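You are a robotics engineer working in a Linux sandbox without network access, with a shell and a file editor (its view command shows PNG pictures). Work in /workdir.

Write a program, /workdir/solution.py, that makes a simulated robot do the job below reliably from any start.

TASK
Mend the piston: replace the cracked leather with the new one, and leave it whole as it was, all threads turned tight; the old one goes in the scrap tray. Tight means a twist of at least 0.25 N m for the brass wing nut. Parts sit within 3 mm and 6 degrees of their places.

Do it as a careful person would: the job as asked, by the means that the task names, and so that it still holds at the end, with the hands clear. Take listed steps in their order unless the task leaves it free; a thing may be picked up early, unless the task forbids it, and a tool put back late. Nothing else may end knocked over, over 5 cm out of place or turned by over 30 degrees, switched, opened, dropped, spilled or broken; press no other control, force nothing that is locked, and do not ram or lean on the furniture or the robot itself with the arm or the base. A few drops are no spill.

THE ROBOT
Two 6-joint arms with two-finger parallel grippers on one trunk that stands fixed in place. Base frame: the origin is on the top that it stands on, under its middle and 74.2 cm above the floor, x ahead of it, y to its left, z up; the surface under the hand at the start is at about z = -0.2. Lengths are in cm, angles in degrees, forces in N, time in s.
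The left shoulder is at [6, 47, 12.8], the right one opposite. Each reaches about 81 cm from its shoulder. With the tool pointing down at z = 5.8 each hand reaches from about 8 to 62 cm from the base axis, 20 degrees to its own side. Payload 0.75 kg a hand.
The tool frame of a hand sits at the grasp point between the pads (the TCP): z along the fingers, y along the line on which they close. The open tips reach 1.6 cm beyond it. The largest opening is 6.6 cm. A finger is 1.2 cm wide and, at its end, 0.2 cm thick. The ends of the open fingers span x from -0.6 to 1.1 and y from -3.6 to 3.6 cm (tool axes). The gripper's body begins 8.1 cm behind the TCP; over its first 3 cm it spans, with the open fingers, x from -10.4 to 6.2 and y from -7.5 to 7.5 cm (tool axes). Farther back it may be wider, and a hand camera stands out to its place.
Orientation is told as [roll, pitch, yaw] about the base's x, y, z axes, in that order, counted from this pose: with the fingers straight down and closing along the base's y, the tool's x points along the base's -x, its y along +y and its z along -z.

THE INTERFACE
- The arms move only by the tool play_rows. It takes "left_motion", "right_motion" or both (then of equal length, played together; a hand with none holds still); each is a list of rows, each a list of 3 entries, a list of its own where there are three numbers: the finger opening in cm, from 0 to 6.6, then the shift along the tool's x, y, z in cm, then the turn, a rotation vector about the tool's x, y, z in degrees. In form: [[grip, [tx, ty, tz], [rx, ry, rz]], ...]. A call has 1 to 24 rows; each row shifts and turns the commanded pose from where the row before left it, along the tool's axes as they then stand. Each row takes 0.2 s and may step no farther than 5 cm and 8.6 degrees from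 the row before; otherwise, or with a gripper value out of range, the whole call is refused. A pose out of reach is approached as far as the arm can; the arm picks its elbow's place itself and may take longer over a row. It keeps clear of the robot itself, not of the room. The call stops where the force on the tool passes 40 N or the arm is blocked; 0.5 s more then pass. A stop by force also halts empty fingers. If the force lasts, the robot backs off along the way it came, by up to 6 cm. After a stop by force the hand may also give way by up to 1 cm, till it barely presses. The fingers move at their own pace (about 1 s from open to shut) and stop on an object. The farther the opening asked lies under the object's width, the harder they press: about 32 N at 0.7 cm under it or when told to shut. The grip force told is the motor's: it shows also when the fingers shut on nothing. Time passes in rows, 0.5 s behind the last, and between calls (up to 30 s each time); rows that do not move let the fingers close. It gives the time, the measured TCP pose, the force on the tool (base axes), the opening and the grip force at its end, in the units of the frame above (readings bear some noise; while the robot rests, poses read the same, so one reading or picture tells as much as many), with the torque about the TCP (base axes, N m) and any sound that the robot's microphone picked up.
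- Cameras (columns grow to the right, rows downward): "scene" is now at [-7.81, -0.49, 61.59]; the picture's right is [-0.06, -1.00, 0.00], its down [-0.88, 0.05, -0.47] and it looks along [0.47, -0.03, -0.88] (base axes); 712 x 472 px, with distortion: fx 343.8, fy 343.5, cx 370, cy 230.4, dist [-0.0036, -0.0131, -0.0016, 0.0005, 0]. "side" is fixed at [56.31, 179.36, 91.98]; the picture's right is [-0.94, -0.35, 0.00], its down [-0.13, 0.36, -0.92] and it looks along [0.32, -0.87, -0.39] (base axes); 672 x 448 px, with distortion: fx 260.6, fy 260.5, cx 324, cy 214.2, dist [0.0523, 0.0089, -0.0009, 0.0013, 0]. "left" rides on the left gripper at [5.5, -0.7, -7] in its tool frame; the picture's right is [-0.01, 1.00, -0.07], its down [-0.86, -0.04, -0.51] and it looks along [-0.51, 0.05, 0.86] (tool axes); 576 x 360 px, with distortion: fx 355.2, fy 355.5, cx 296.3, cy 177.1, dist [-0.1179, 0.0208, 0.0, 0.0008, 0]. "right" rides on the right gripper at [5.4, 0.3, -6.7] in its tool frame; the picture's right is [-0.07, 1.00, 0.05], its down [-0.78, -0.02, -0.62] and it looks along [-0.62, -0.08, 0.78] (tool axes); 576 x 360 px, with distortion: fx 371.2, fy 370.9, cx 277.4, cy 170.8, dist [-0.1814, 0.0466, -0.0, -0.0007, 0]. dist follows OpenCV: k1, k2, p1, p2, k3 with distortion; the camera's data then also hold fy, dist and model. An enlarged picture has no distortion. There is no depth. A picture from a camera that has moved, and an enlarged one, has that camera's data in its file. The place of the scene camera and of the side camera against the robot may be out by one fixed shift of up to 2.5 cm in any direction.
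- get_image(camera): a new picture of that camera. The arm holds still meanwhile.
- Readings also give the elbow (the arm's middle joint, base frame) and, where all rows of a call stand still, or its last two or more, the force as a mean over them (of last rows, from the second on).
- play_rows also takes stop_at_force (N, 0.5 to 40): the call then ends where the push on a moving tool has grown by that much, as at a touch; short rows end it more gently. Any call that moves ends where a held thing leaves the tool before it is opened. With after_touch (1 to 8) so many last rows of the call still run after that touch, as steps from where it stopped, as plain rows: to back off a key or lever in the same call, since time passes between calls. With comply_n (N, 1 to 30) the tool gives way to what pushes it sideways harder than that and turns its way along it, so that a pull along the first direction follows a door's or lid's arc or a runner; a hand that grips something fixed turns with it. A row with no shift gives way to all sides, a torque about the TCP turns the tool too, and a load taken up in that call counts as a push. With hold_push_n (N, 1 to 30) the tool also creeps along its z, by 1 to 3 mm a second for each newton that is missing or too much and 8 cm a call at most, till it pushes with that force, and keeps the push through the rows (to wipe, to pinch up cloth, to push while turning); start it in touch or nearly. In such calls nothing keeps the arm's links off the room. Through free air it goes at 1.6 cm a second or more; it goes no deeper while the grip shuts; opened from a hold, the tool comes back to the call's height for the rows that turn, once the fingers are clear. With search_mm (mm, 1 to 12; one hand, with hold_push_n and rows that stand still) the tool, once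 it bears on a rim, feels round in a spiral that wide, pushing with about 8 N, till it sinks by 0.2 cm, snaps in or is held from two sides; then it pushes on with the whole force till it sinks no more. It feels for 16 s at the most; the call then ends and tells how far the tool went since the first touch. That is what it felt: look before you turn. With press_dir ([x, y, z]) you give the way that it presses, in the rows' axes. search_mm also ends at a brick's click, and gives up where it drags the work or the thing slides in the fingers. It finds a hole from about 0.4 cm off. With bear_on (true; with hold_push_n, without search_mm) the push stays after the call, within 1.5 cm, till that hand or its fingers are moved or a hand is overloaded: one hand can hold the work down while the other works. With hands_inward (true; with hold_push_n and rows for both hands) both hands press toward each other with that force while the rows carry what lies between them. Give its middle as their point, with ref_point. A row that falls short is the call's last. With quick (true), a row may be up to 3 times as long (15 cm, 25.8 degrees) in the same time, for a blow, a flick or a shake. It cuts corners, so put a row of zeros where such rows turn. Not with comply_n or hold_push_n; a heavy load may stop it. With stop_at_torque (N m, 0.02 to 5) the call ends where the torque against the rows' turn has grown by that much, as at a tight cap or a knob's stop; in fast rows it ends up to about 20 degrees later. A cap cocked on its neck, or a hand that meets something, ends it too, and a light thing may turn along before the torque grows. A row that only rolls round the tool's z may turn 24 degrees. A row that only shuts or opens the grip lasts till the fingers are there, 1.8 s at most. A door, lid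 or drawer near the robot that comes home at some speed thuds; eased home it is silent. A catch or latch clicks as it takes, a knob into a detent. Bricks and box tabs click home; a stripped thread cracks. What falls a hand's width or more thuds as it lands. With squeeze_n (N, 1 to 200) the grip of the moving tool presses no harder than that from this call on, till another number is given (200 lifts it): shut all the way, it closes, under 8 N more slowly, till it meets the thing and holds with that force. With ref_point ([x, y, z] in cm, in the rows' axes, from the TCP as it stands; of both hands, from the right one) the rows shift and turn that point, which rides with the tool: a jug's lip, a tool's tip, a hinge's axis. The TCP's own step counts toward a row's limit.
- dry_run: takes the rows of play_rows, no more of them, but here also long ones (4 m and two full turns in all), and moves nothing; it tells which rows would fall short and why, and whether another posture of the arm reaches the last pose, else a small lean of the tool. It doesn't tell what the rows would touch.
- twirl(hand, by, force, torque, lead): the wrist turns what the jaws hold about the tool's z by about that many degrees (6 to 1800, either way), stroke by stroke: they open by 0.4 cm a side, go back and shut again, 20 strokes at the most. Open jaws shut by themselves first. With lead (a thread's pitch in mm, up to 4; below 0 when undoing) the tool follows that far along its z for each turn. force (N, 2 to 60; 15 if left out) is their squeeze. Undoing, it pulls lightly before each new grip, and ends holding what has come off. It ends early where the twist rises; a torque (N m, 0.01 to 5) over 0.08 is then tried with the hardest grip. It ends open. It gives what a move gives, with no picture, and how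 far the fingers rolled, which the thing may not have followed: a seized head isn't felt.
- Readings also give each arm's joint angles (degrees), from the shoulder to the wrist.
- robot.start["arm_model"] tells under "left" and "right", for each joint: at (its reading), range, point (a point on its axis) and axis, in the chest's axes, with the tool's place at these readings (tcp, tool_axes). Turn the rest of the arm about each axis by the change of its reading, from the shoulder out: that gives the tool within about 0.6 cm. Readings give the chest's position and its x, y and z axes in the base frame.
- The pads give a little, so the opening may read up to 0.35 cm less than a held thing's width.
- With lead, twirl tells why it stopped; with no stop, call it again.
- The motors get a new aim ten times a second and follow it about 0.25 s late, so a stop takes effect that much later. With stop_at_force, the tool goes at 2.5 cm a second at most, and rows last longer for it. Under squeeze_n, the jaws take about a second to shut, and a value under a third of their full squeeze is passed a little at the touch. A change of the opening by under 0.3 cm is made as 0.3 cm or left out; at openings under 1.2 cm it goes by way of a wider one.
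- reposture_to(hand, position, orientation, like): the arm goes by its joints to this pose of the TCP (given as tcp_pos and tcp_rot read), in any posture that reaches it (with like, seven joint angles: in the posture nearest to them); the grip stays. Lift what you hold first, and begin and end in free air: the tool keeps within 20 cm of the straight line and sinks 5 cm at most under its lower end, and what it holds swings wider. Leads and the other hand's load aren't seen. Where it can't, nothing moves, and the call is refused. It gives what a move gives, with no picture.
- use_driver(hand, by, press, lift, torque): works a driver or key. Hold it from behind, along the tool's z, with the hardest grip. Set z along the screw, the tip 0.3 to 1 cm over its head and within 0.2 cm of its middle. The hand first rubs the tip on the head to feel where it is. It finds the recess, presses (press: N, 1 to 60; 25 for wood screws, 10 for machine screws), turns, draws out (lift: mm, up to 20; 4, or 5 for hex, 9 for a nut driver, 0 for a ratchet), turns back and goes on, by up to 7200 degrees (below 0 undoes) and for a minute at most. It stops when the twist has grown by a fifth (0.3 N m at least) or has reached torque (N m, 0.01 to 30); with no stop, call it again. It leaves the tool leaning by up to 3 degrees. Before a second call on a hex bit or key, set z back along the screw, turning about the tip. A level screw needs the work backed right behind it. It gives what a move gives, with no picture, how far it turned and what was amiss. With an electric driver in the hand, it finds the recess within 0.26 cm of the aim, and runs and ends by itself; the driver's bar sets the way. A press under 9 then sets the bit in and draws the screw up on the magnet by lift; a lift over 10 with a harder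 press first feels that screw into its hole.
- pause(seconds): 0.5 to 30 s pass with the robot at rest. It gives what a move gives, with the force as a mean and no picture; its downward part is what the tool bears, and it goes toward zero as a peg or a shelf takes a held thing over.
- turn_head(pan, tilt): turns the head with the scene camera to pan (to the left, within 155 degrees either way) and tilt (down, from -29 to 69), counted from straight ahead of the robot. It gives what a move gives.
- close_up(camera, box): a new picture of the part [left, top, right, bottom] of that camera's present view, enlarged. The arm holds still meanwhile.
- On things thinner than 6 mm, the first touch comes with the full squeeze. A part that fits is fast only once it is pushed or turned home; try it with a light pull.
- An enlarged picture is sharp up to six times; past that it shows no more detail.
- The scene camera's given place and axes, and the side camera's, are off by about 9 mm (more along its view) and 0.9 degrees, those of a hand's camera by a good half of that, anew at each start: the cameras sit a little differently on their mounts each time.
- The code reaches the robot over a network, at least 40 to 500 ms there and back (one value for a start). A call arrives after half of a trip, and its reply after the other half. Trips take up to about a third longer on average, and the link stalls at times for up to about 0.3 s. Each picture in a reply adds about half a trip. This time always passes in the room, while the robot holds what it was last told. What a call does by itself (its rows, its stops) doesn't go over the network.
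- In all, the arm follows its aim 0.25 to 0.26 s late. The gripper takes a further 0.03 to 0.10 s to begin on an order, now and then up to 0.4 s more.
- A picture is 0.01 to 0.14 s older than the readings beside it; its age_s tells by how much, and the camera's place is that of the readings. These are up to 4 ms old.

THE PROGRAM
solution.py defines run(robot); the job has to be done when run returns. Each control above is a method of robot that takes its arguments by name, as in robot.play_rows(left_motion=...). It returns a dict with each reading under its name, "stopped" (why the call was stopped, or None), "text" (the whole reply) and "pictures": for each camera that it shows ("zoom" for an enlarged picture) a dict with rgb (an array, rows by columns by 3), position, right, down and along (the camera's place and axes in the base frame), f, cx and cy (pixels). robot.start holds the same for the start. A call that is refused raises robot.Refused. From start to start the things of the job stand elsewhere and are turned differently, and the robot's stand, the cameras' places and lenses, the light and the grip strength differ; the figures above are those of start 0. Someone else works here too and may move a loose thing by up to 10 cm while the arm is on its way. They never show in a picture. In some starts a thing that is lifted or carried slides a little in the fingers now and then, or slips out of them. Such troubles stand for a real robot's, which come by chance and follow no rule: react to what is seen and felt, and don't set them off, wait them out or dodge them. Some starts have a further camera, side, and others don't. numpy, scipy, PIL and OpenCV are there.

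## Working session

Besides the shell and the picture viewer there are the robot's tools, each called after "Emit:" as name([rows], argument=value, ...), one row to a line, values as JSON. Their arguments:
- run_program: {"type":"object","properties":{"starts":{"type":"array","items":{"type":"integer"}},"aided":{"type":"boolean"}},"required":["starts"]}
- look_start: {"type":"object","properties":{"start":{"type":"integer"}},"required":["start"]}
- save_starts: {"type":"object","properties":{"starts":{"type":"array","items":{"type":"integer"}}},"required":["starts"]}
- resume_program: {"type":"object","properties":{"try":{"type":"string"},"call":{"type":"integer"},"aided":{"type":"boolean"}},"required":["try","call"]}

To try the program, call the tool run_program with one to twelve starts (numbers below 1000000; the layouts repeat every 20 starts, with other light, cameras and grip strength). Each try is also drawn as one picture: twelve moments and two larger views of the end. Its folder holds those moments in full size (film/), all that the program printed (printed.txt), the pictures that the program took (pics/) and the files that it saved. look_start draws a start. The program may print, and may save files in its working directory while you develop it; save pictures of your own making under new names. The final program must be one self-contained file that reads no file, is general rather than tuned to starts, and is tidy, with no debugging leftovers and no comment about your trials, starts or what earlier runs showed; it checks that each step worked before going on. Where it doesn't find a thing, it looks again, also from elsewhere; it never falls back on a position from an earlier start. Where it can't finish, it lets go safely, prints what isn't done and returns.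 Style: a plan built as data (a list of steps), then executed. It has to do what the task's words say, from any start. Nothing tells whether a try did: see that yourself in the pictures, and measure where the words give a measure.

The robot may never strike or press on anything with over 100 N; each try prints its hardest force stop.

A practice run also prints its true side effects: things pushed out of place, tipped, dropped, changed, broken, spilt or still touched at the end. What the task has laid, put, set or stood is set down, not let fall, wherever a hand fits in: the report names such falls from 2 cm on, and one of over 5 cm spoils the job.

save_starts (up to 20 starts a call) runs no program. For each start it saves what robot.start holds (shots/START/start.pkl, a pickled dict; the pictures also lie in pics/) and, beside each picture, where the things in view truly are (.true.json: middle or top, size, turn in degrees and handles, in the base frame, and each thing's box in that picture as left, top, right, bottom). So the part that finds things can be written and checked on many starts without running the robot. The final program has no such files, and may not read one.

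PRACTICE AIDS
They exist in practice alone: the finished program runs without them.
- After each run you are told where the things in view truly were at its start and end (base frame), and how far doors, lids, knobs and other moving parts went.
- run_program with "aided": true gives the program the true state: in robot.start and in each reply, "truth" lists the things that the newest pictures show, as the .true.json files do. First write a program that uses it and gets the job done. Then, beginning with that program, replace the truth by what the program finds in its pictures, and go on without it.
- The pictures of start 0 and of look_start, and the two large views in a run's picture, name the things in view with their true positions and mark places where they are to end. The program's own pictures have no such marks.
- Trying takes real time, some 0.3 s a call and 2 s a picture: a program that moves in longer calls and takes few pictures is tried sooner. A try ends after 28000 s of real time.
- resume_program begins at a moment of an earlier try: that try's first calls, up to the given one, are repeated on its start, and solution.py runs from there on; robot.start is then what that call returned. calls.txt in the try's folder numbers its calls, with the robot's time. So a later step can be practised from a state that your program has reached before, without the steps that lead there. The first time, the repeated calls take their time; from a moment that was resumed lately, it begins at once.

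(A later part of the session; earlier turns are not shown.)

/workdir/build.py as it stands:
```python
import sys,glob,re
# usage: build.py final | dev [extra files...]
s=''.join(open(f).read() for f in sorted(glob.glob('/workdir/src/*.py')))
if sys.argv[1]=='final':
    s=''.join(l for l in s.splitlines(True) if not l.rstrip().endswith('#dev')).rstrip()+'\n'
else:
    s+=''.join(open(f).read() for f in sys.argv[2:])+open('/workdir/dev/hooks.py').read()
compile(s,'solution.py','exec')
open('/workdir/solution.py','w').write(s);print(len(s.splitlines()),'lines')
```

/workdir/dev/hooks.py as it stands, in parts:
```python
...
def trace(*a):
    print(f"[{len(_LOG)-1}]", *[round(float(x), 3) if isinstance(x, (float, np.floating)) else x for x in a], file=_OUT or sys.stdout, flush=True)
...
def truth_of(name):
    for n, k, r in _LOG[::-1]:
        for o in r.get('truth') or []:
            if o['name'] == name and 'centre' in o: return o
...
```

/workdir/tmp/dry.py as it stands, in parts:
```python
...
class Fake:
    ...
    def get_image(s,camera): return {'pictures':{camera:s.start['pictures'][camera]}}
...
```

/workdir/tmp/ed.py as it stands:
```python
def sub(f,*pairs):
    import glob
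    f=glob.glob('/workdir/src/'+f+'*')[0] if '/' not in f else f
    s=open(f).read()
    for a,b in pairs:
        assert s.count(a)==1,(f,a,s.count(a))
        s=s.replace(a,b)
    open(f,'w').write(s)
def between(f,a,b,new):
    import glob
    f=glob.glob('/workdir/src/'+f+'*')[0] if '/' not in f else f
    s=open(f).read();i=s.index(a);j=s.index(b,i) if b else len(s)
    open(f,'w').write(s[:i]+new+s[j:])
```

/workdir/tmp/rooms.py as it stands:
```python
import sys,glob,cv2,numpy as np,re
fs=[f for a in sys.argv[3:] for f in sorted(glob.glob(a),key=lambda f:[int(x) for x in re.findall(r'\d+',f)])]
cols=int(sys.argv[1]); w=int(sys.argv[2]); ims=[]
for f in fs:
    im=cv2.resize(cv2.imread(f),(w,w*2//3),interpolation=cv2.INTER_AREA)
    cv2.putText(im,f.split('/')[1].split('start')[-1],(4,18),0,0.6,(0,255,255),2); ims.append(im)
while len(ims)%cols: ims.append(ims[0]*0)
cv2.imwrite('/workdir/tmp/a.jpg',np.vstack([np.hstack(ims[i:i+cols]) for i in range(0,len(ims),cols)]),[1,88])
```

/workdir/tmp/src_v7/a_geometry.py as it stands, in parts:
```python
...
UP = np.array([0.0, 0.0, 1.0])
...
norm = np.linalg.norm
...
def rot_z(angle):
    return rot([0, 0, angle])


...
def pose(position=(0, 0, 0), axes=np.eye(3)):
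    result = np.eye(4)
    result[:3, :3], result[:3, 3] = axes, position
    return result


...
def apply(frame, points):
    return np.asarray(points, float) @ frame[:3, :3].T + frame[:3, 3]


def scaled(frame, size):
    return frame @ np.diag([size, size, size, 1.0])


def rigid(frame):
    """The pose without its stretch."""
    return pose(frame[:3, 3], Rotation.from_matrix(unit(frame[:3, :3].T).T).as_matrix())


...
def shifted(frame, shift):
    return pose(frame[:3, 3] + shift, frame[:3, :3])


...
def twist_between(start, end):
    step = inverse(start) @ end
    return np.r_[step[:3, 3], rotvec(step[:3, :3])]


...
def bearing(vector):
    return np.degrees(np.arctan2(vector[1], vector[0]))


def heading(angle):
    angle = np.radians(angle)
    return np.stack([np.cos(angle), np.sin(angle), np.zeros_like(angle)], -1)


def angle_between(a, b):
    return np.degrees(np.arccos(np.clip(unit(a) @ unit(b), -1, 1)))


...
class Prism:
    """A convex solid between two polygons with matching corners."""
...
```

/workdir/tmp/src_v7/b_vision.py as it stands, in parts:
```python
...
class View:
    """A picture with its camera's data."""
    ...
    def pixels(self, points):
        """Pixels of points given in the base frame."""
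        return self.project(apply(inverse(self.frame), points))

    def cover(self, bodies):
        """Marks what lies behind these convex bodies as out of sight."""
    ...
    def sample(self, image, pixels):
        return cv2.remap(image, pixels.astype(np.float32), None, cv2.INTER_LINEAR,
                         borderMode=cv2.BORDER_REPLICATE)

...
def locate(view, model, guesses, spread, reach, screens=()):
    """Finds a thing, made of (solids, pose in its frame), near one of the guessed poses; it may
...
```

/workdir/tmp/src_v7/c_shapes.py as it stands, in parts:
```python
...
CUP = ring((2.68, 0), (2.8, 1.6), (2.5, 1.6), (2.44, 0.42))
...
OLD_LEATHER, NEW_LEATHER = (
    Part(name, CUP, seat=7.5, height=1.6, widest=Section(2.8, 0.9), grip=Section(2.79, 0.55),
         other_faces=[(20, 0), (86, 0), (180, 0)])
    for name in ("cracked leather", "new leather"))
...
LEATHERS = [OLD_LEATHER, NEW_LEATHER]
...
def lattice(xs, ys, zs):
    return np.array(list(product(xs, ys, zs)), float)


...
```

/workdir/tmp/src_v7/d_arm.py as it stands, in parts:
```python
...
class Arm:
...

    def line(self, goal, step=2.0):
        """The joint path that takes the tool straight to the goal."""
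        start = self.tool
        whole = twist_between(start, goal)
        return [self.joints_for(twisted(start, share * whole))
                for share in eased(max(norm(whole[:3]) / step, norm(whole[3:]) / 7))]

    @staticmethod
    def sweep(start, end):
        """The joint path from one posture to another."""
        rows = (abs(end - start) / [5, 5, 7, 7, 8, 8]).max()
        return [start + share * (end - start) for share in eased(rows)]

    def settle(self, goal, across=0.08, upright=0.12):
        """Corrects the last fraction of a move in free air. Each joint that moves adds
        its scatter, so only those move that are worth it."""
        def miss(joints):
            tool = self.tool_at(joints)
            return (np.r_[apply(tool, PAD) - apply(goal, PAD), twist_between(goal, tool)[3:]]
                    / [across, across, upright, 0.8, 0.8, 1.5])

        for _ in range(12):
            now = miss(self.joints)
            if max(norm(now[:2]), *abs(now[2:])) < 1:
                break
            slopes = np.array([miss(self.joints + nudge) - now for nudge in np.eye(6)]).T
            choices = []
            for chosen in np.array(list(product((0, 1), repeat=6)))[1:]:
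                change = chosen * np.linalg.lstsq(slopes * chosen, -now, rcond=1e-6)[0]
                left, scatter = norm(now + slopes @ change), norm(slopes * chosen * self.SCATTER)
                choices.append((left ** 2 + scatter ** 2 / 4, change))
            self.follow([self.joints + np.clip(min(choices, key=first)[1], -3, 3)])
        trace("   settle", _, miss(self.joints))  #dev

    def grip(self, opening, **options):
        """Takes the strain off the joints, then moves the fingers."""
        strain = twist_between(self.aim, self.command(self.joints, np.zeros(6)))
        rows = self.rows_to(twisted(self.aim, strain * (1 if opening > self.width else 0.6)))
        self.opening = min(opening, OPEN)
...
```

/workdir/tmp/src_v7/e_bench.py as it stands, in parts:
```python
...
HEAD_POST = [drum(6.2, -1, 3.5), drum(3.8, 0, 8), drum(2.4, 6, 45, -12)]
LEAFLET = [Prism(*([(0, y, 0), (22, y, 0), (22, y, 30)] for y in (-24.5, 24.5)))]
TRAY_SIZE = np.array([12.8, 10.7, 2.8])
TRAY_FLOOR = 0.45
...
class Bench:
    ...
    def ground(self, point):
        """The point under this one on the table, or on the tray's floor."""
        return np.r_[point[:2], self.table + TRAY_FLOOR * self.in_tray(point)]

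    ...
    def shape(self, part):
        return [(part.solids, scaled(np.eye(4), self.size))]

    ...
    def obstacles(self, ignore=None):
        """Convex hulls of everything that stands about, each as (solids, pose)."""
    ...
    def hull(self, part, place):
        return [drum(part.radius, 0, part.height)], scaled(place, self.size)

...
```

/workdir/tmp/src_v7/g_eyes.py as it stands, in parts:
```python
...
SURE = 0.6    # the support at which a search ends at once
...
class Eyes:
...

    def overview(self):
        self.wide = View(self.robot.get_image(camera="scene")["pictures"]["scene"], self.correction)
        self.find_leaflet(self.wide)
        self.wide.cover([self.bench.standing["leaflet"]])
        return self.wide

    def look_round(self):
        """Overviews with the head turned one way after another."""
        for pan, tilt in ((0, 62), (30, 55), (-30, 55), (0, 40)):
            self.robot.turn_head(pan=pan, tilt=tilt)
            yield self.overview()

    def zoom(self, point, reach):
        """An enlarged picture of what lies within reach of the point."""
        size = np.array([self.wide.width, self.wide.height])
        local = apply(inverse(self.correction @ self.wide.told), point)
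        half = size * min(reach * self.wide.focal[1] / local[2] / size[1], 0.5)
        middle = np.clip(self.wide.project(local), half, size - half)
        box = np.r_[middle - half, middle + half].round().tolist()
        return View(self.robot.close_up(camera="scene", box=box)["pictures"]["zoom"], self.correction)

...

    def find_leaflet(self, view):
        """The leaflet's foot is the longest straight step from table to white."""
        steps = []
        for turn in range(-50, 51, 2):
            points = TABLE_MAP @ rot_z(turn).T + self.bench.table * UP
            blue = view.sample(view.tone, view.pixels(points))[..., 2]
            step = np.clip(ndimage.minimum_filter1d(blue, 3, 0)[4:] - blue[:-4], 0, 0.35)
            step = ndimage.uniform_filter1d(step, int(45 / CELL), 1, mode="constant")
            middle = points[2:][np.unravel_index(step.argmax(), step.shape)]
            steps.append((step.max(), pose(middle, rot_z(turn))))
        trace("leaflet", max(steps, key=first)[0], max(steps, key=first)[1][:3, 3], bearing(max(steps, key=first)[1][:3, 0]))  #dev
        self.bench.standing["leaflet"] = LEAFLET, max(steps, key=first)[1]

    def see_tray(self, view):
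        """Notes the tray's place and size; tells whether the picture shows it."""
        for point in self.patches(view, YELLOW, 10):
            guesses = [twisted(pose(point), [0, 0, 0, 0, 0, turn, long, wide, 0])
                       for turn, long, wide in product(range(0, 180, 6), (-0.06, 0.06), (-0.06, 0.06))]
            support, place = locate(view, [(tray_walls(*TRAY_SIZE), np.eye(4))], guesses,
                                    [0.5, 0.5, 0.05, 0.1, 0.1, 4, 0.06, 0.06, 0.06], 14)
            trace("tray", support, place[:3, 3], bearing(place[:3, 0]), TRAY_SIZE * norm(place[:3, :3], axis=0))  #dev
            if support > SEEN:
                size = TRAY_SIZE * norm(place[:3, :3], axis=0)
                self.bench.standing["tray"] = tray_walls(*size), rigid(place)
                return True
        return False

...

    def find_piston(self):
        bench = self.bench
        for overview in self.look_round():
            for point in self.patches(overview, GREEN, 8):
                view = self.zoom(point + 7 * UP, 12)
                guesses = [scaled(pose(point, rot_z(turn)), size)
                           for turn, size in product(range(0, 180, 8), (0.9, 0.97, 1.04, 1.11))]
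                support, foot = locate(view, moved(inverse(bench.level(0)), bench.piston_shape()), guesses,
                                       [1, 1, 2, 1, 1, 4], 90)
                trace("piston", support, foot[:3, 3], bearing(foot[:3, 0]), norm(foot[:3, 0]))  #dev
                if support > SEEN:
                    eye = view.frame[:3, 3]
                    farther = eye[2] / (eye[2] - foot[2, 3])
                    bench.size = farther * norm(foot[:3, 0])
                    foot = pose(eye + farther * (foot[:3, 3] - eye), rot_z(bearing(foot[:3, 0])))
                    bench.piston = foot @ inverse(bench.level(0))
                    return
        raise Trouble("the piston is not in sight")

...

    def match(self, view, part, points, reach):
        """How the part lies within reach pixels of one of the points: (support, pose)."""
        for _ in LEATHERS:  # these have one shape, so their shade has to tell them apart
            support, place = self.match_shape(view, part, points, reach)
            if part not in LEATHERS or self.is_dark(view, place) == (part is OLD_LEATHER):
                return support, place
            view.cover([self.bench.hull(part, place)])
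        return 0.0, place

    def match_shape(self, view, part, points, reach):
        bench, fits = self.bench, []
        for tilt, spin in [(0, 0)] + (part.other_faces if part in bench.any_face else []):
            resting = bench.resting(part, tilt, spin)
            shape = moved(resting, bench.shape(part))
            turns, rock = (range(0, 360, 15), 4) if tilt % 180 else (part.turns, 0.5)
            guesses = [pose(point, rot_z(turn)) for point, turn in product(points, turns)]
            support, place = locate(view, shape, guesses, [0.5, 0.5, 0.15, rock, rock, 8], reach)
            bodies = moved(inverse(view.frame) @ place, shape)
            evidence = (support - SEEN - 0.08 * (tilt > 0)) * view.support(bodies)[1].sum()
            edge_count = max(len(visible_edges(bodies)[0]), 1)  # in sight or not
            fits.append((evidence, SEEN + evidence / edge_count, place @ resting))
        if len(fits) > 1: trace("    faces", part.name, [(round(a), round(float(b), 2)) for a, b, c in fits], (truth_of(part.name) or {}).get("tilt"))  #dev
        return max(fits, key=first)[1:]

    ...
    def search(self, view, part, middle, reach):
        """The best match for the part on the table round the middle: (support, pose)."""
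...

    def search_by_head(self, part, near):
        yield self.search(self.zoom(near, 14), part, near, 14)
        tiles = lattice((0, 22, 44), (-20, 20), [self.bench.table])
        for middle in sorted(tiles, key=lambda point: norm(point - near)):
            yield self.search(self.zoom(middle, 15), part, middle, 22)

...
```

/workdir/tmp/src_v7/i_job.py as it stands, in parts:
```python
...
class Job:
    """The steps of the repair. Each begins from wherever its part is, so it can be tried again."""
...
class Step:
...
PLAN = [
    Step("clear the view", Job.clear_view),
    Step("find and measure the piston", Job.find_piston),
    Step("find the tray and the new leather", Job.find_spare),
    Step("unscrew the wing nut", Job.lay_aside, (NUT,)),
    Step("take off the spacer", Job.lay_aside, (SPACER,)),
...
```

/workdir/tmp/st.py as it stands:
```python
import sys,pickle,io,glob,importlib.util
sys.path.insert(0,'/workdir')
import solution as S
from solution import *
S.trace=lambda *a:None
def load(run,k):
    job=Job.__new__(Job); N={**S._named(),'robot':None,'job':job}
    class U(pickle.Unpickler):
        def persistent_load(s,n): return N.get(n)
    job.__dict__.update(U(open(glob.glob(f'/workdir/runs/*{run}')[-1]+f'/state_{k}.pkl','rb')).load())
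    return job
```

View /workdir/tmp/a.jpg

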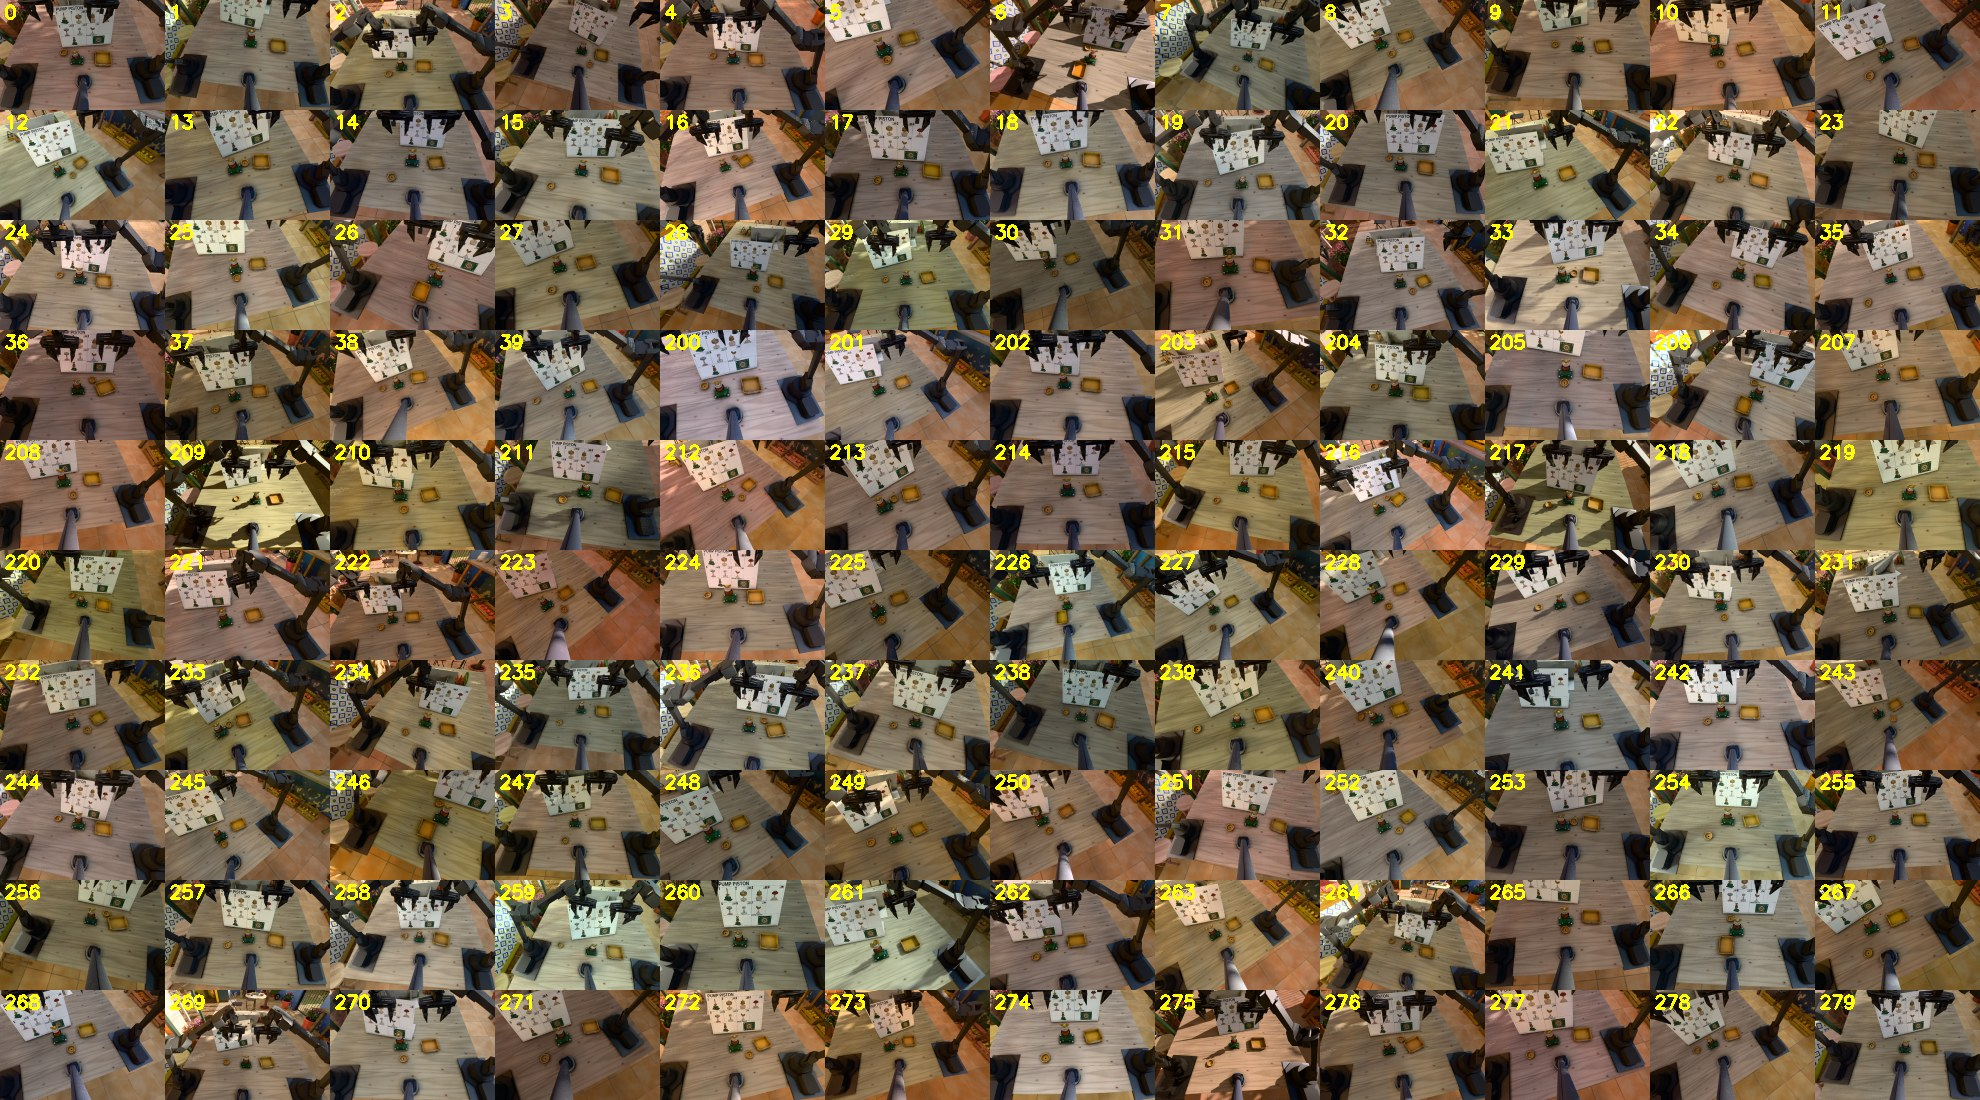

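```bash
cd /workdir/tmp && cat > over.py <<'E'
# collects overview pictures with the truth
import glob,pickle,json,numpy as np
out=[]
for d in sorted(glob.glob('/workdir/runs/0[2-9]*_start*')):
    if int(d.split('/')[-1][:3])<21: continue
    try: L=pickle.load(open(d+'/log.pkl','rb'))
    except Exception: continue
    if L[0][2].get('clock',1)>0: continue
    for n,k,r in L:
        if n=='get_image' and k['camera']=='scene' and r.get('truth'):
            out.append((d.split('/')[-1],r['pictures']['scene'],r['truth'])); break
for d in sorted(glob.glob('/workdir/shots/*')):
    s=pickle.load(open(d+'/start.pkl','rb')); t=json.load(open(d+'/pics/000_scene.true.json'))
    out.append(('shot'+d.split('/')[-1],s['pictures']['scene'],t if isinstance(t,list) else t.get('things',t)))
pickle.dump(out,open('over.pkl','wb')); print(len(out),[o[0] for o in out if 'shot' not in o[0]].__len__())
print([o for o in out[0][2] if 'leaflet' in o['name']]); print(str(out[-1][2])[:300])
E
python over.py; cat > lf1.py <<'E'
from st import *
S.snap=lambda *a,**k:None
O=pickle.load(open('over.pkl','rb'))
def sheet(x0,z0,x1,z1):
    return [Prism(*([(x0+t,-21,z0),(x0+t,21,z0),(x1+t,21,z1),(x1+t,-21,z1)] for t in (0,0.05)),spacing=1)]
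ims=[]
for name,p,T in O[:40:4]:
    o=[o for o in T if 'leaflet' in o['name'] and 'centre' in o]
    if not o: continue
    o=o[0]; s=o['size'][0]/42
    fr=pose(o['centre'],rot_z(o['yaw']+90))@pose([-o['size'][1]/2,0,-o['size'][2]/2])
    v=View(p); res=[]
    for x1 in np.arange(6,20,1.):
        su,pl=locate(v,[(sheet(0,0.3,x1,26.5),np.eye(4))],[scaled(fr,s)],[1,1,.5,.3,.3,1],15); res.append((round(su,2),x1))
    print(name,max(res),res[::2])
E
python lf1.py | sed 's/np.float64//g'
```

```text
182 62
[]
[{'name': 'new leather', 'centre': [26.2, 18.2, 0.7], 'size': [5.5, 5.5, 1.6], 'yaw': -103.0, 'tilt': 0, 'foot_top_z': [-0.1, 1.5], 'box': [288, 176, 317, 204]}, {'name': 'brass follower', 'centre': [25.3, -0.9, 8.8], 'size': [4.3, 4.1, 2.3], 'yaw': -84.0, 'tilt': 0, 'foot_top_z': [7.6, 10.0], 'box'
021_start28 ((0.82), (15.0)) [((0.26), (6.0)), ((0.34), (8.0)), ((0.56), (10.0)), ((0.6), (12.0)), ((0.71), (14.0)), ((0.74), (16.0)), ((0.63), (18.0))]
025_start43 ((0.93), (15.0)) [((0.49), (6.0)), ((0.52), (8.0)), ((0.63), (10.0)), ((0.52), (12.0)), ((0.87), (14.0)), ((0.8), (16.0)), ((0.73), (18.0))]
043_start63 ((0.92), (15.0)) [((0.48), (6.0)), ((0.5), (8.0)), ((0.64), (10.0)), ((0.71), (12.0)), ((0.82), (14.0)), ((0.85), (16.0)), ((0.77), (18.0))]
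043_start67 ((0.89), (15.0)) [((0.33), (6.0)), ((0.42), (8.0)), ((0.57), (10.0)), ((0.66), (12.0)), ((0.78), (14.0)), ((0.79), (16.0)), ((0.64), (18.0))]
043_start71 ((0.86), (15.0)) [((0.33), (6.0)), ((0.38), (8.0)), ((0.45), (10.0)), ((0.62), (12.0)), ((0.75), (14.0)), ((0.77), (16.0)), ((0.64), (18.0))]
047_start79 ((0.92), (15.0)) [((0.42), (6.0)), ((0.47), (8.0)), ((0.66), (10.0)), ((0.68), (12.0)), ((0.89), (14.0)), ((0.87), (16.0)), ((0.78), (18.0))]
047_start83 ((0.85), (15.0)) [((0.43), (6.0)), ((0.49), (8.0)), ((0.59), (10.0)), ((0.62), (12.0)), ((0.72), (14.0)), ((0.75), (16.0)), ((0.67), (18.0))]
```

```bash
cd /workdir && python tmp/rooms.py 3 640 shots/{6,209,217,275,203}/pics/000_scene.png runs/055_start100/pics/225_zoom.png
```

```text
(no output)
```

View /workdir/tmp/a.jpg

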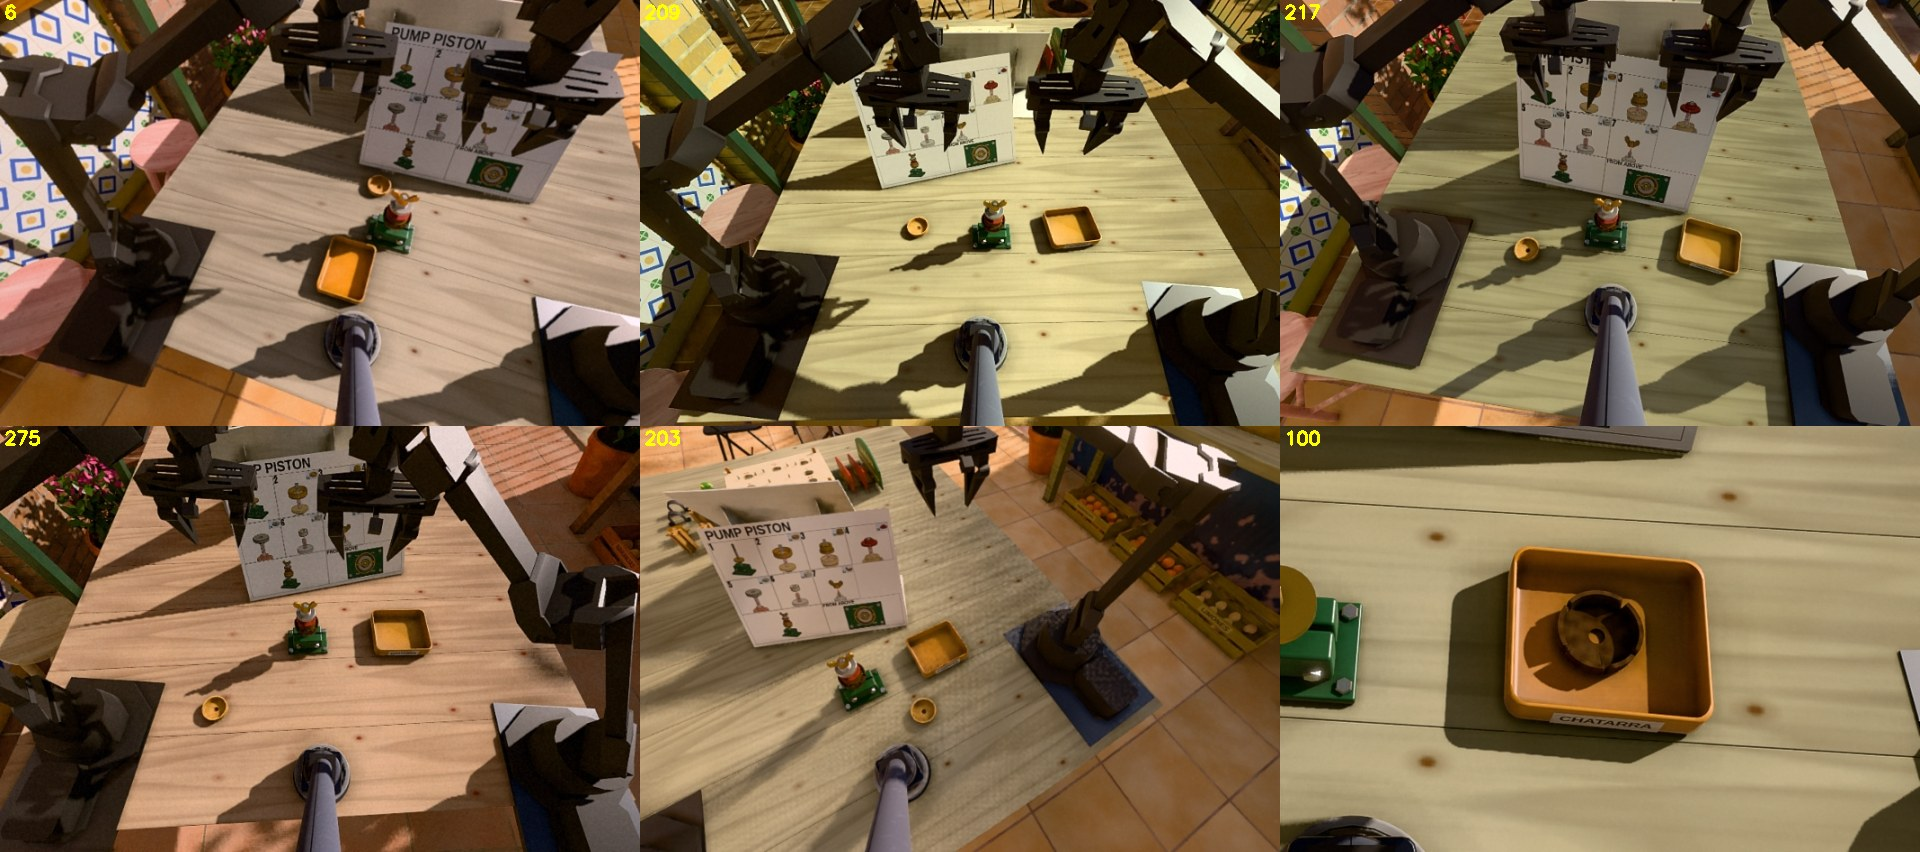

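```bash
cd /workdir/tmp && cat > lf2.py <<'E'
from st import *
import time,re
S.snap=lambda *a,**k:None
O=pickle.load(open('over.pkl','rb'))
num=lambda n:int(re.findall(r'\d+',n)[-1])
TR={}
for name,p,T in O:
    for o in T:
        if 'leaflet' in o['name'] and 'centre' in o and ('shot' in name or num(name)%20 not in TR): TR[num(name)%20]=o
if len(sys.argv)<3:
  for k,o in sorted(TR.items()):
    fr=pose(o['centre'],rot_z(o['yaw']+90))@pose([-o['size'][1]/2,0,-o['size'][2]/2]); print(k,fr[:3,3].round(0),o['yaw']+90,round(o['size'][0]/42,2),end='; ')
SHEET=[Prism(*([(x, -21, 0.3), (x, 21, 0.3), (x + 15.2, 21, 26.5), (x + 15.2, -21, 26.5)] for x in (0, 0.2)), spacing=2)]
su_ok=[];t=time.time()
for name,p,T in O[int(sys.argv[1])::2]:
    v=View(p)
    points = lattice(range(25, 60, 8), range(-24, 25, 12), [0])
    guesses = [scaled(pose(point, rot_z(turn)), size) for point, turn, size in product(points, range(-36, 37, 4), (0.93, 1, 1.07))]
    su,pl=locate(v,[(SHEET,np.eye(4))],guesses,[1,1,.05,.1,.1,3,.04,.04,.04],35)
    o=TR.get(num(name)%20)
    if o is None: print(name,'no truth',round(su,2),pl[:3,3].round(0),round(bearing(pl[:3,0]))); continue
    fr=pose(o['centre'],rot_z(o['yaw']+90))@pose([-o['size'][1]/2,0,-o['size'][2]/2])
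    e=twist_between(fr,rigid(pl))
    if norm(e[:2])>5 or abs(e[5])>4 or su<0.5: print(name,round(su,2),e.round(1))
    else: su_ok.append((su,'shot' in name))
a=np.array(su_ok); print(len(a),[np.percentile(a[a[:,1]==k,0],[0,5,50]).round(2) for k in (0,1)],(time.time()-t)/91)
E
python lf2.py 0 > l0.txt & python lf2.py 1 x > l1.txt; wait; cat l0.txt l1.txt
```

```text
0 [31. -4. -0.] 1.0 1.03; 1 [53. 13. -0.] -13.0 1.03; 2 [39. 14. -1.] -7.0 0.94; 3 [38.  2. -0.] -20.0 0.93; 4 [38.  1. -0.] -10.0 0.93; 5 [46.  8.  0.] -13.0 1.08; 6 [ 43. -16.  -0.] -4.0 1.08; 7 [37.  8. -1.] 13.0 0.95; 8 [35. 10. -0.] 3.0 0.95; 9 [45. 12. -0.] 20.0 0.97; 10 [41. 17. -1.] -15.0 1.0; 11 [30.  2. -1.] -8.0 0.94; 12 [42. -5. -1.] 1.0 1.08; 13 [37. -3. -0.] 18.0 1.05; 14 [45. -4. -0.] -1.0 0.95; 15 [47.  1. -0.] 17.0 1.01; 16 [42.  3. -0.] 1.0 1.06; 17 [28.  6. -1.] -5.0 1.05; 18 [31.  5. -0.] 10.0 0.95; 19 [31. -3. -1.] 21.0 1.06; 021_start21 0.41 [-14.9  -5.1   0.   -0.    0.   -1.1]
043_start61 0.39 [ -4.6 -43.1   0.1  -0.   -0.   10.7]
047_start81 0.31 [ -9.2 -43.4   0.   -0.   -0.   -2.1]
055_start106 0.48 [-7.3 40.7  0.5  0.  -0.   0.6]
shot260 0.68 [-0.4 -5.   0.2 -0.   0.  -0.7]
shot266 0.47 [-5.6 41.7  0.5 -0.  -0.  -0.9]
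85 [array([0.6 , 0.79, 0.85]), array([0.52, 0.56, 0.73])] 2.0862504283150476
021_start36 0.47 [-13.7  -2.    0.1   0.   -0.    1.3]
021_start41 0.38 [ -6.3 -42.9   0.1   0.    0.    7.2]
047_start76 0.5 [-10.2  -0.3   0.2   0.   -0.   -0.1]
055_start101 0.36 [ -4.5 -42.    0.1  -0.   -0.    9.6]
shot20 0.55 [ 1.4 -2.7  0.2  0.  -0.   4.4]
shot265 0.31 [-25.3   9.8  -0.    0.    0.    1.5]
shot274 0.48 [-3.8 29.5  0.2 -0.   0.   0.7]
shot33 0.44 [  0.8 -19.3   0.4   0.    0.   -3. ]
shot5 0.49 [-14.2  -2.2   0.   -0.   -0.   -0.3]
82 [array([0.57, 0.64, 0.85]), array([0.51, 0.58, 0.75])] 2.0849635758242764
```

```bash
cd /workdir/tmp && cat > shade2.py <<'E'
import glob,re,numpy as np,collections,sys
D=collections.defaultdict(list)
for f in sorted(glob.glob('/workdir/runs/0[4-9]*/out.txt')):
    L=open(f).read().split('\n')
    for a,b in zip(L,L[1:]):
        m=re.search(r'shade (\S+) (\S+) (\S+)',a); n=re.search(r'(lying|search) (\w+) leather (\S+)',b)
        if m and n and float(n[3])>0.42: D[n[1],n[2]].append((float(m[3]),f.split('/')[-2]))
for k,v in D.items():
    v.sort(); print(k,len(v),np.percentile([x[0] for x in v],[0,5,50,95,100]).round(2),v[:4] if k[1]=='new' else v[-4:])
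E
python shade2.py
```

```text
('search', 'cracked') 166 [0.22 0.25 0.31 0.47 0.58] [(0.516, '043_start69'), (0.519, '043_start69'), (0.539, '047_start74'), (0.577, '047_start74')]
('lying', 'cracked') 51 [0.27 0.29 0.36 0.54 0.55] [(0.532, '049_start94'), (0.544, '043_start69'), (0.547, '055_start100'), (0.554, '043_start71')]
('search', 'new') 89 [0.6  0.88 1.17 1.42 1.69] [(0.595, '043_start68'), (0.721, '047_start79'), (0.83, '055_start98'), (0.84, '043_start70')]
('lying', 'new') 49 [0.59 0.86 1.12 1.46 1.68] [(0.593, '043_start68'), (0.789, '043_start70'), (0.843, '055_start98'), (0.873, '047_start83')]
```

```bash
cd /workdir/tmp && cat > shade3.py <<'E'
from st import *
S.snap=lambda *a,**k:None
import json,os
rows=[]
def src():
    for f in sorted(glob.glob('/workdir/runs/0[2-9]*/log.pkl'))[int(sys.argv[1])::2]:
        if int(f.split('/')[-2][:3]) not in (21,25,43,47,49,55) and int(f.split('/')[-2][:3])<56: continue
        cnt={}
        for i,(n,k,r) in enumerate(pickle.load(open(f,'rb'))):
            if n in('get_image','close_up'):
                (cam,p),=r['pictures'].items(); yield f.split('/')[-2],i,cam,p,r.get('truth') or [],cnt
    for d in sorted(glob.glob('/workdir/shots/*'))[int(sys.argv[1])::2]:
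        yield 'shot'+d.split('/')[-1],0,'scene0',pickle.load(open(d+'/start.pkl','rb'))['pictures']['scene'],(lambda t:t if isinstance(t,list) else t['things'])(json.load(open(d+'/pics/000_scene.true.json'))),{}
for name,i,cam,p,T,cnt in src():
    for o in T:
        if 'leather' in o['name'] and 'centre' in o and o['centre'][2]<2.0 and o['tilt']<5 and cam!='scene':
            q=(np.array(o['centre'])-p['position'])@np.array([p['right'],p['down'],p['along']]).T
            if q[2]<3: continue
            u=q[:2]/q[2]*p['f']+[p['cx'],p['cy']]; rr=2.8/q[2]*p['f']; h,w=p['rgb'].shape[:2]
            if min(u)<1.5*rr or u[0]>w-1.5*rr or u[1]>h-1.5*rr: continue
            if cam in('left','right') and not(abs(u[0]-w/2)<120 and u[1]<170 and q[2]<18): continue
            key=(cam=='zoom',o['name'])
            if cnt.get(key,0)>=2: continue
            v=View(p); sz=o['size'][0]/5.6
            su,pl=locate(v,[(CUP,scaled(np.eye(4),sz))],[pose(np.array(o['centre'])-[0,0,.8])],[.5,.5,1,3,3,1],int(rr*1.4))
            if su<0.42: continue
            cnt[key]=cnt.get(key,0)+1
            middle, circle = apply(pl, 0.8 * UP), heading(np.arange(0.0, 360, 10))[None]
            ins=v.sample(v.rgb,v.pixels(middle+circle@(1.5*pl[:3,:3]).T))[0]
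            ar=[v.sample(v.rgb,v.pixels(middle+circle@(r*v.frame[:3,:3]).T))[0] for r in (4,6,8)]
            rim=v.sample(v.rgb,v.pixels(apply(pl,(2.65*heading(np.arange(0.0, 360, 3))+1.6*UP)*sz)[None]))[0]
            u=v.pixels(middle); crop=cv2.resize(cv2.getRectSubPix(v.rgb,(int(3.2*rr),)*2,tuple(map(float,u))),(100,100))
            rows.append(dict(name=name,i=i,cam=cam,old='cr' in o['name'],ins=ins,ar=np.array(ar),rim=rim,crop=crop,all=np.percentile(v.rgb.reshape(-1,3),[50,75],axis=0)))
pickle.dump(rows,open(f'shade{sys.argv[1]}.pkl','wb')); print(len(rows))
E
python shade3.py 0 & python shade3.py 1; wait; cat > shade4.py <<'E'
import pickle,numpy as np,cv2
R=pickle.load(open('shade0.pkl','rb'))+pickle.load(open('shade1.pkl','rb'))
P=lambda a,q,c=0:np.percentile(a[...,c].astype(float),q)
F={'now':lambda r:P(r['ins'],50)/P(r['ar'][0],50),
'75/75':lambda r:P(r['ins'],75)/P(r['ar'][0],75),
'25/25':lambda r:P(r['ins'],25)/P(r['ar'][0],25),
'50/75':lambda r:P(r['ins'],50)/P(r['ar'][0],75),
'90/90':lambda r:P(r['ins'],90)/P(r['ar'][0],90),
'rim50/75':lambda r:P(r['rim'],50)/P(r['ar'][0],75),
'rim25/75':lambda r:P(r['rim'],25)/P(r['ar'][0],75),
'rim25/50':lambda r:P(r['rim'],25)/P(r['ar'][0],50),
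'rim50/75w':lambda r:P(r['rim'],50)/P(r['ar'],75),
'rim25/75w':lambda r:P(r['rim'],25)/P(r['ar'],75),
'rim25/all':lambda r:P(r['rim'],25)/r['all'][1,0],
'rim50':lambda r:P(r['rim'],50),
'rim10/90':lambda r:P(r['rim'],5)/P(r['rim'],75),
'g/r':lambda r:P(r['rim'],50,1)/P(r['rim'],50)/(r['all'][1,1]/r['all'][1,0]),
}
for k,f in F.items():
    o=[f(r) for r in R if r['old']]; n=[f(r) for r in R if not r['old']]
    print(k.ljust(10),np.percentile(o,[50,95,99,100]).round(2),np.percentile(n,[0,1,5,50]).round(2),round(min(n)/max(o),2))
rows=[]
for old in (1,0):
  for key in ('now','rim25/75'):
    s=sorted([r for r in R if r['old']==old],key=F[key],reverse=bool(old))[:16]
    rows.append(np.hstack([cv2.putText(r['crop'].copy(),r['name'].split('t')[-1]+r['cam'][0],(2,12),0,.45,(0,255,255),1) for r in s]))
cv2.imwrite('a.jpg',np.vstack(rows)[...,::-1])
E
python shade4.py
```

```text
163
184
now        [0.33 0.49 0.64 0.72] [0.6  0.82 0.9  1.17] 0.85
75/75      [0.35 0.51 0.65 0.67] [0.81 0.89 0.97 1.18] 1.19
25/25      [0.31 0.42 0.46 0.5 ] [0.58 0.68 0.79 1.13] 1.17
50/75      [0.3  0.38 0.45 0.48] [0.58 0.74 0.85 1.1 ] 1.21
90/90      [0.37 0.45 0.5  0.52] [0.82 0.86 0.96 1.17] 1.59
rim50/75   [0.48 0.6  0.71 0.71] [0.77 0.89 1.02 1.37] 1.08
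rim25/75   [0.43 0.54 0.64 0.65] [0.49 0.69 0.83 1.25] 0.75
rim25/50   [0.46 0.66 0.87 0.89] [0.72 0.79 0.93 1.34] 0.8
rim50/75w  [0.45 0.51 0.55 0.56] [0.71 0.84 0.92 1.25] 1.27
rim25/75w  [0.4  0.45 0.49 0.51] [0.43 0.62 0.75 1.15] 0.85
rim25/all  [0.36 0.42 0.47 0.48] [0.36 0.59 0.68 1.05] 0.73
rim50      [55.   75.6  79.83 80.  ] [ 99.   104.55 118.28 159.  ] 1.24
rim10/90   [0.48 0.59 0.63 0.67] [0.3  0.33 0.45 0.79] 0.45
g/r        [0.68 0.77 0.79 0.82] [0.74 0.75 0.78 0.86] 0.9
```

View /workdir/tmp/a.jpg

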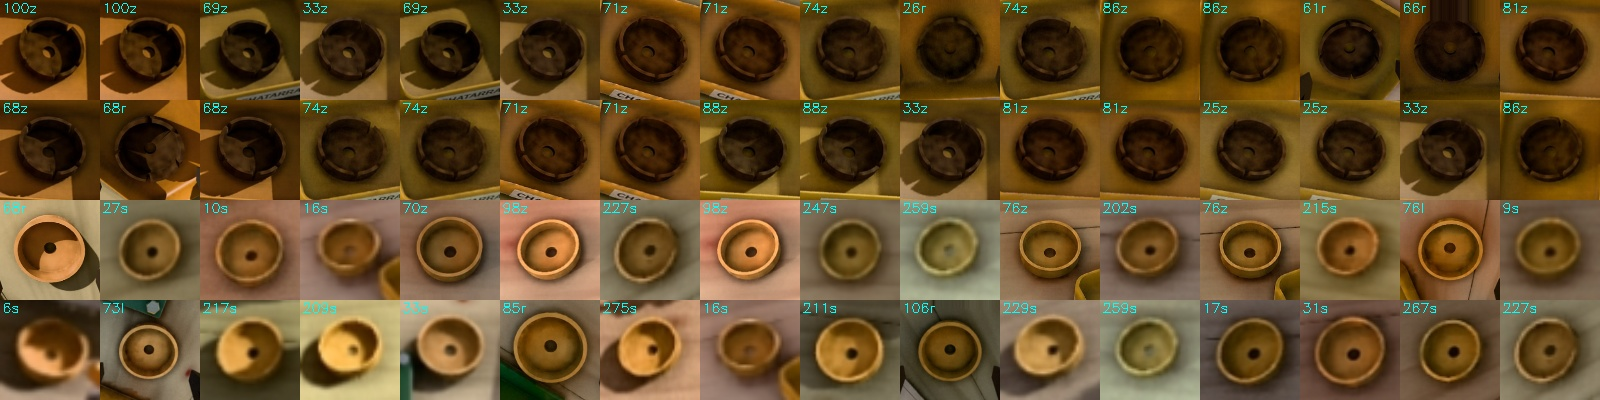

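```bash
cd /workdir/tmp && cat > e_sun.py <<'E'
from ed import *
sub('e_',('''LEAFLET = [Prism(*([(0, y, 0), (22, y, 0), (22, y, 30)] for y in (-24.5, 24.5)))]
''','''LEAFLET = [Prism(*([(x, -21, 0.3), (x, 21, 0.3), (x + 15.2, 21, 26.5), (x + 15.2, -21, 26.5)]
                   for x in (0, 0.2)), spacing=2)]
LEAFLET_HULL = [Prism(*([(-0.5, y, 0), (22, y, 0), (15.2, y, 27.5)] for y in (-22, 22)))]
'''))
between('g_','    def overview(','    def zoom(','''    def overview(self):
        bench = self.bench
        self.wide = View(self.robot.get_image(camera="scene")["pictures"]["scene"], self.correction)
        if "leaflet" in bench.standing:
            _, place = bench.standing["leaflet"]
            self.see_leaflet(self.wide, [shifted(place, (bench.table - place[2, 3]) * UP)])
            self.wide.cover([bench.standing["leaflet"]])
        return self.wide

    def look_round(self, tilt=62):
        """Overviews with the head turned one way after another."""
        for pan, rise in ((0, 0), (30, 7), (-30, 7), (0, 22)):
            self.robot.turn_head(pan=pan, tilt=tilt - rise)
            yield self.overview()

''')
between('g_','    def find_leaflet(','    def see_tray(','''    def see_leaflet(self, view, guesses):
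        """Notes where the leaflet stands; tells whether the picture shows it."""
        support, place = locate(view, [(LEAFLET, np.eye(4))], guesses,
                                [1, 1, 0.05, 0.1, 0.1, 3, 0.04, 0.04, 0.04], 35)
        trace("leaflet", support, place[:3, 3], bearing(place[:3, 0]), norm(place[:3, :3], axis=0))  #dev
        if support > SURE:
            self.bench.standing["leaflet"] = LEAFLET_HULL, place
        return support > SURE

    def find_leaflet(self):
        points = lattice(range(22, 63, 8), range(-24, 25, 12), [self.bench.table])
        guesses = [scaled(pose(point, rot_z(turn)), size)
                   for point, turn, size in product(points, range(-36, 37, 4), (0.92, 0.97, 1.03, 1.08))]
        return any(self.see_leaflet(view, guesses) for view in self.look_round(44))

''')
between('g_','    def match(self','    def match_shape(','')
sub('g_',('''    def match_shape(self, view, part, points, reach):
''','''    def match(self, view, part, points, reach):
        """How the part lies within reach pixels of one of the points: (support, pose)."""
'''))
between('g_','    @staticmethod\n    def is_dark','    def search_by_head','''    @staticmethod
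    def is_dark(view, place):
        """Whether the leather at the place is far darker than what lies round it, where each is best lit."""
        middle, circle = apply(place, 0.8 * UP), heading(np.arange(0.0, 360, 10))[None]
        inside, around = (np.percentile(view.sample(view.rgb, view.pixels(middle + rim))[..., 0], 90)
                          for rim in (1.5 * circle @ place[:3, :3].T, 4 * circle @ view.frame[:3, :3].T))
        trace("    shade", inside, around, inside / max(around, 1))  #dev
        return inside < 0.7 * around

    def search(self, view, part, middle, reach):
        """The best match for the part on the table round the middle: (support, pose)."""
        view.cover(self.bench.obstacles(ignore=part))
        spacing = norm(middle - view.frame[:3, 3]) / 6
        steps = np.arange(-round(reach / spacing), round(reach / spacing) + 1) * spacing
        points = [self.bench.ground(point) for point in middle + lattice(steps, steps, [0])]
        for _ in LEATHERS:  # these have one shape, so the cracked one has to be told by its shade
            support, place = self.match(view, part, points, int(view.focal[0] / 9))
            if part is not OLD_LEATHER or self.is_dark(view, place):
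                trace("  search", part.name, support, place[:3, 3], (truth_of(part.name) or {}).get("centre"), "tilt", angle_between(place[:3, 2], UP))  #dev
                return support, place
            view.cover([self.bench.hull(part, place)])
        return 0.0, place

''')
sub('i_',('''    def find_piston(self):
''','''    def find_leaflet(self):
        if not self.eyes.find_leaflet():
            print("No leaflet is in sight.")

    def find_piston(self):
'''),('''    Step("find and measure the piston"''','''    Step("find the leaflet, to keep clear of it", Job.find_leaflet),
    Step("find and measure the piston"'''))
E
python e_sun.py; cd ..; cat > dev/x_look.py <<'E'
del PLAN[4:]
E
python build.py dev dev/x_look.py; grep -n "LEAFLET\|leaflet" src/*.py | cut -c1-120
```

```text
2073 lines
src/e_bench.py:8:LEAFLET = [Prism(*([(x, -21, 0.3), (x, 21, 0.3), (x + 15.2, 21, 26.5), (x + 15.2, -21, 26.5)]
src/e_bench.py:10:LEAFLET_HULL = [Prism(*([(-0.5, y, 0), (22, y, 0), (15.2, y, 27.5)] for y in (-22, 22)))]
src/g_eyes.py:25:        if "leaflet" in bench.standing:
src/g_eyes.py:26:            _, place = bench.standing["leaflet"]
src/g_eyes.py:27:            self.see_leaflet(self.wide, [shifted(place, (bench.table - place[2, 3]) * UP)])
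src/g_eyes.py:28:            self.wide.cover([bench.standing["leaflet"]])
src/g_eyes.py:58:    def see_leaflet(self, view, guesses):
src/g_eyes.py:59:        """Notes where the leaflet stands; tells whether the picture shows it."""
src/g_eyes.py:60:        support, place = locate(view, [(LEAFLET, np.eye(4))], guesses,
src/g_eyes.py:62:        trace("leaflet", support, place[:3, 3], bearing(place[:3, 0]), norm(place[:3, :3], axis=0))  #d
src/g_eyes.py:64:            self.bench.standing["leaflet"] = LEAFLET_HULL, place
src/g_eyes.py:67:    def find_leaflet(self):
src/g_eyes.py:71:        return any(self.see_leaflet(view, guesses) for view in self.look_round(44))
src/i_job.py:238:    def find_leaflet(self):
src/i_job.py:239:        if not self.eyes.find_leaflet():
src/i_job.py:240:            print("No leaflet is in sight.")
src/i_job.py:373:    Step("find the leaflet, to keep clear of it", Job.find_leaflet),
```

```bash
cd /workdir && python build.py dev
```

```text
2072 lines
```

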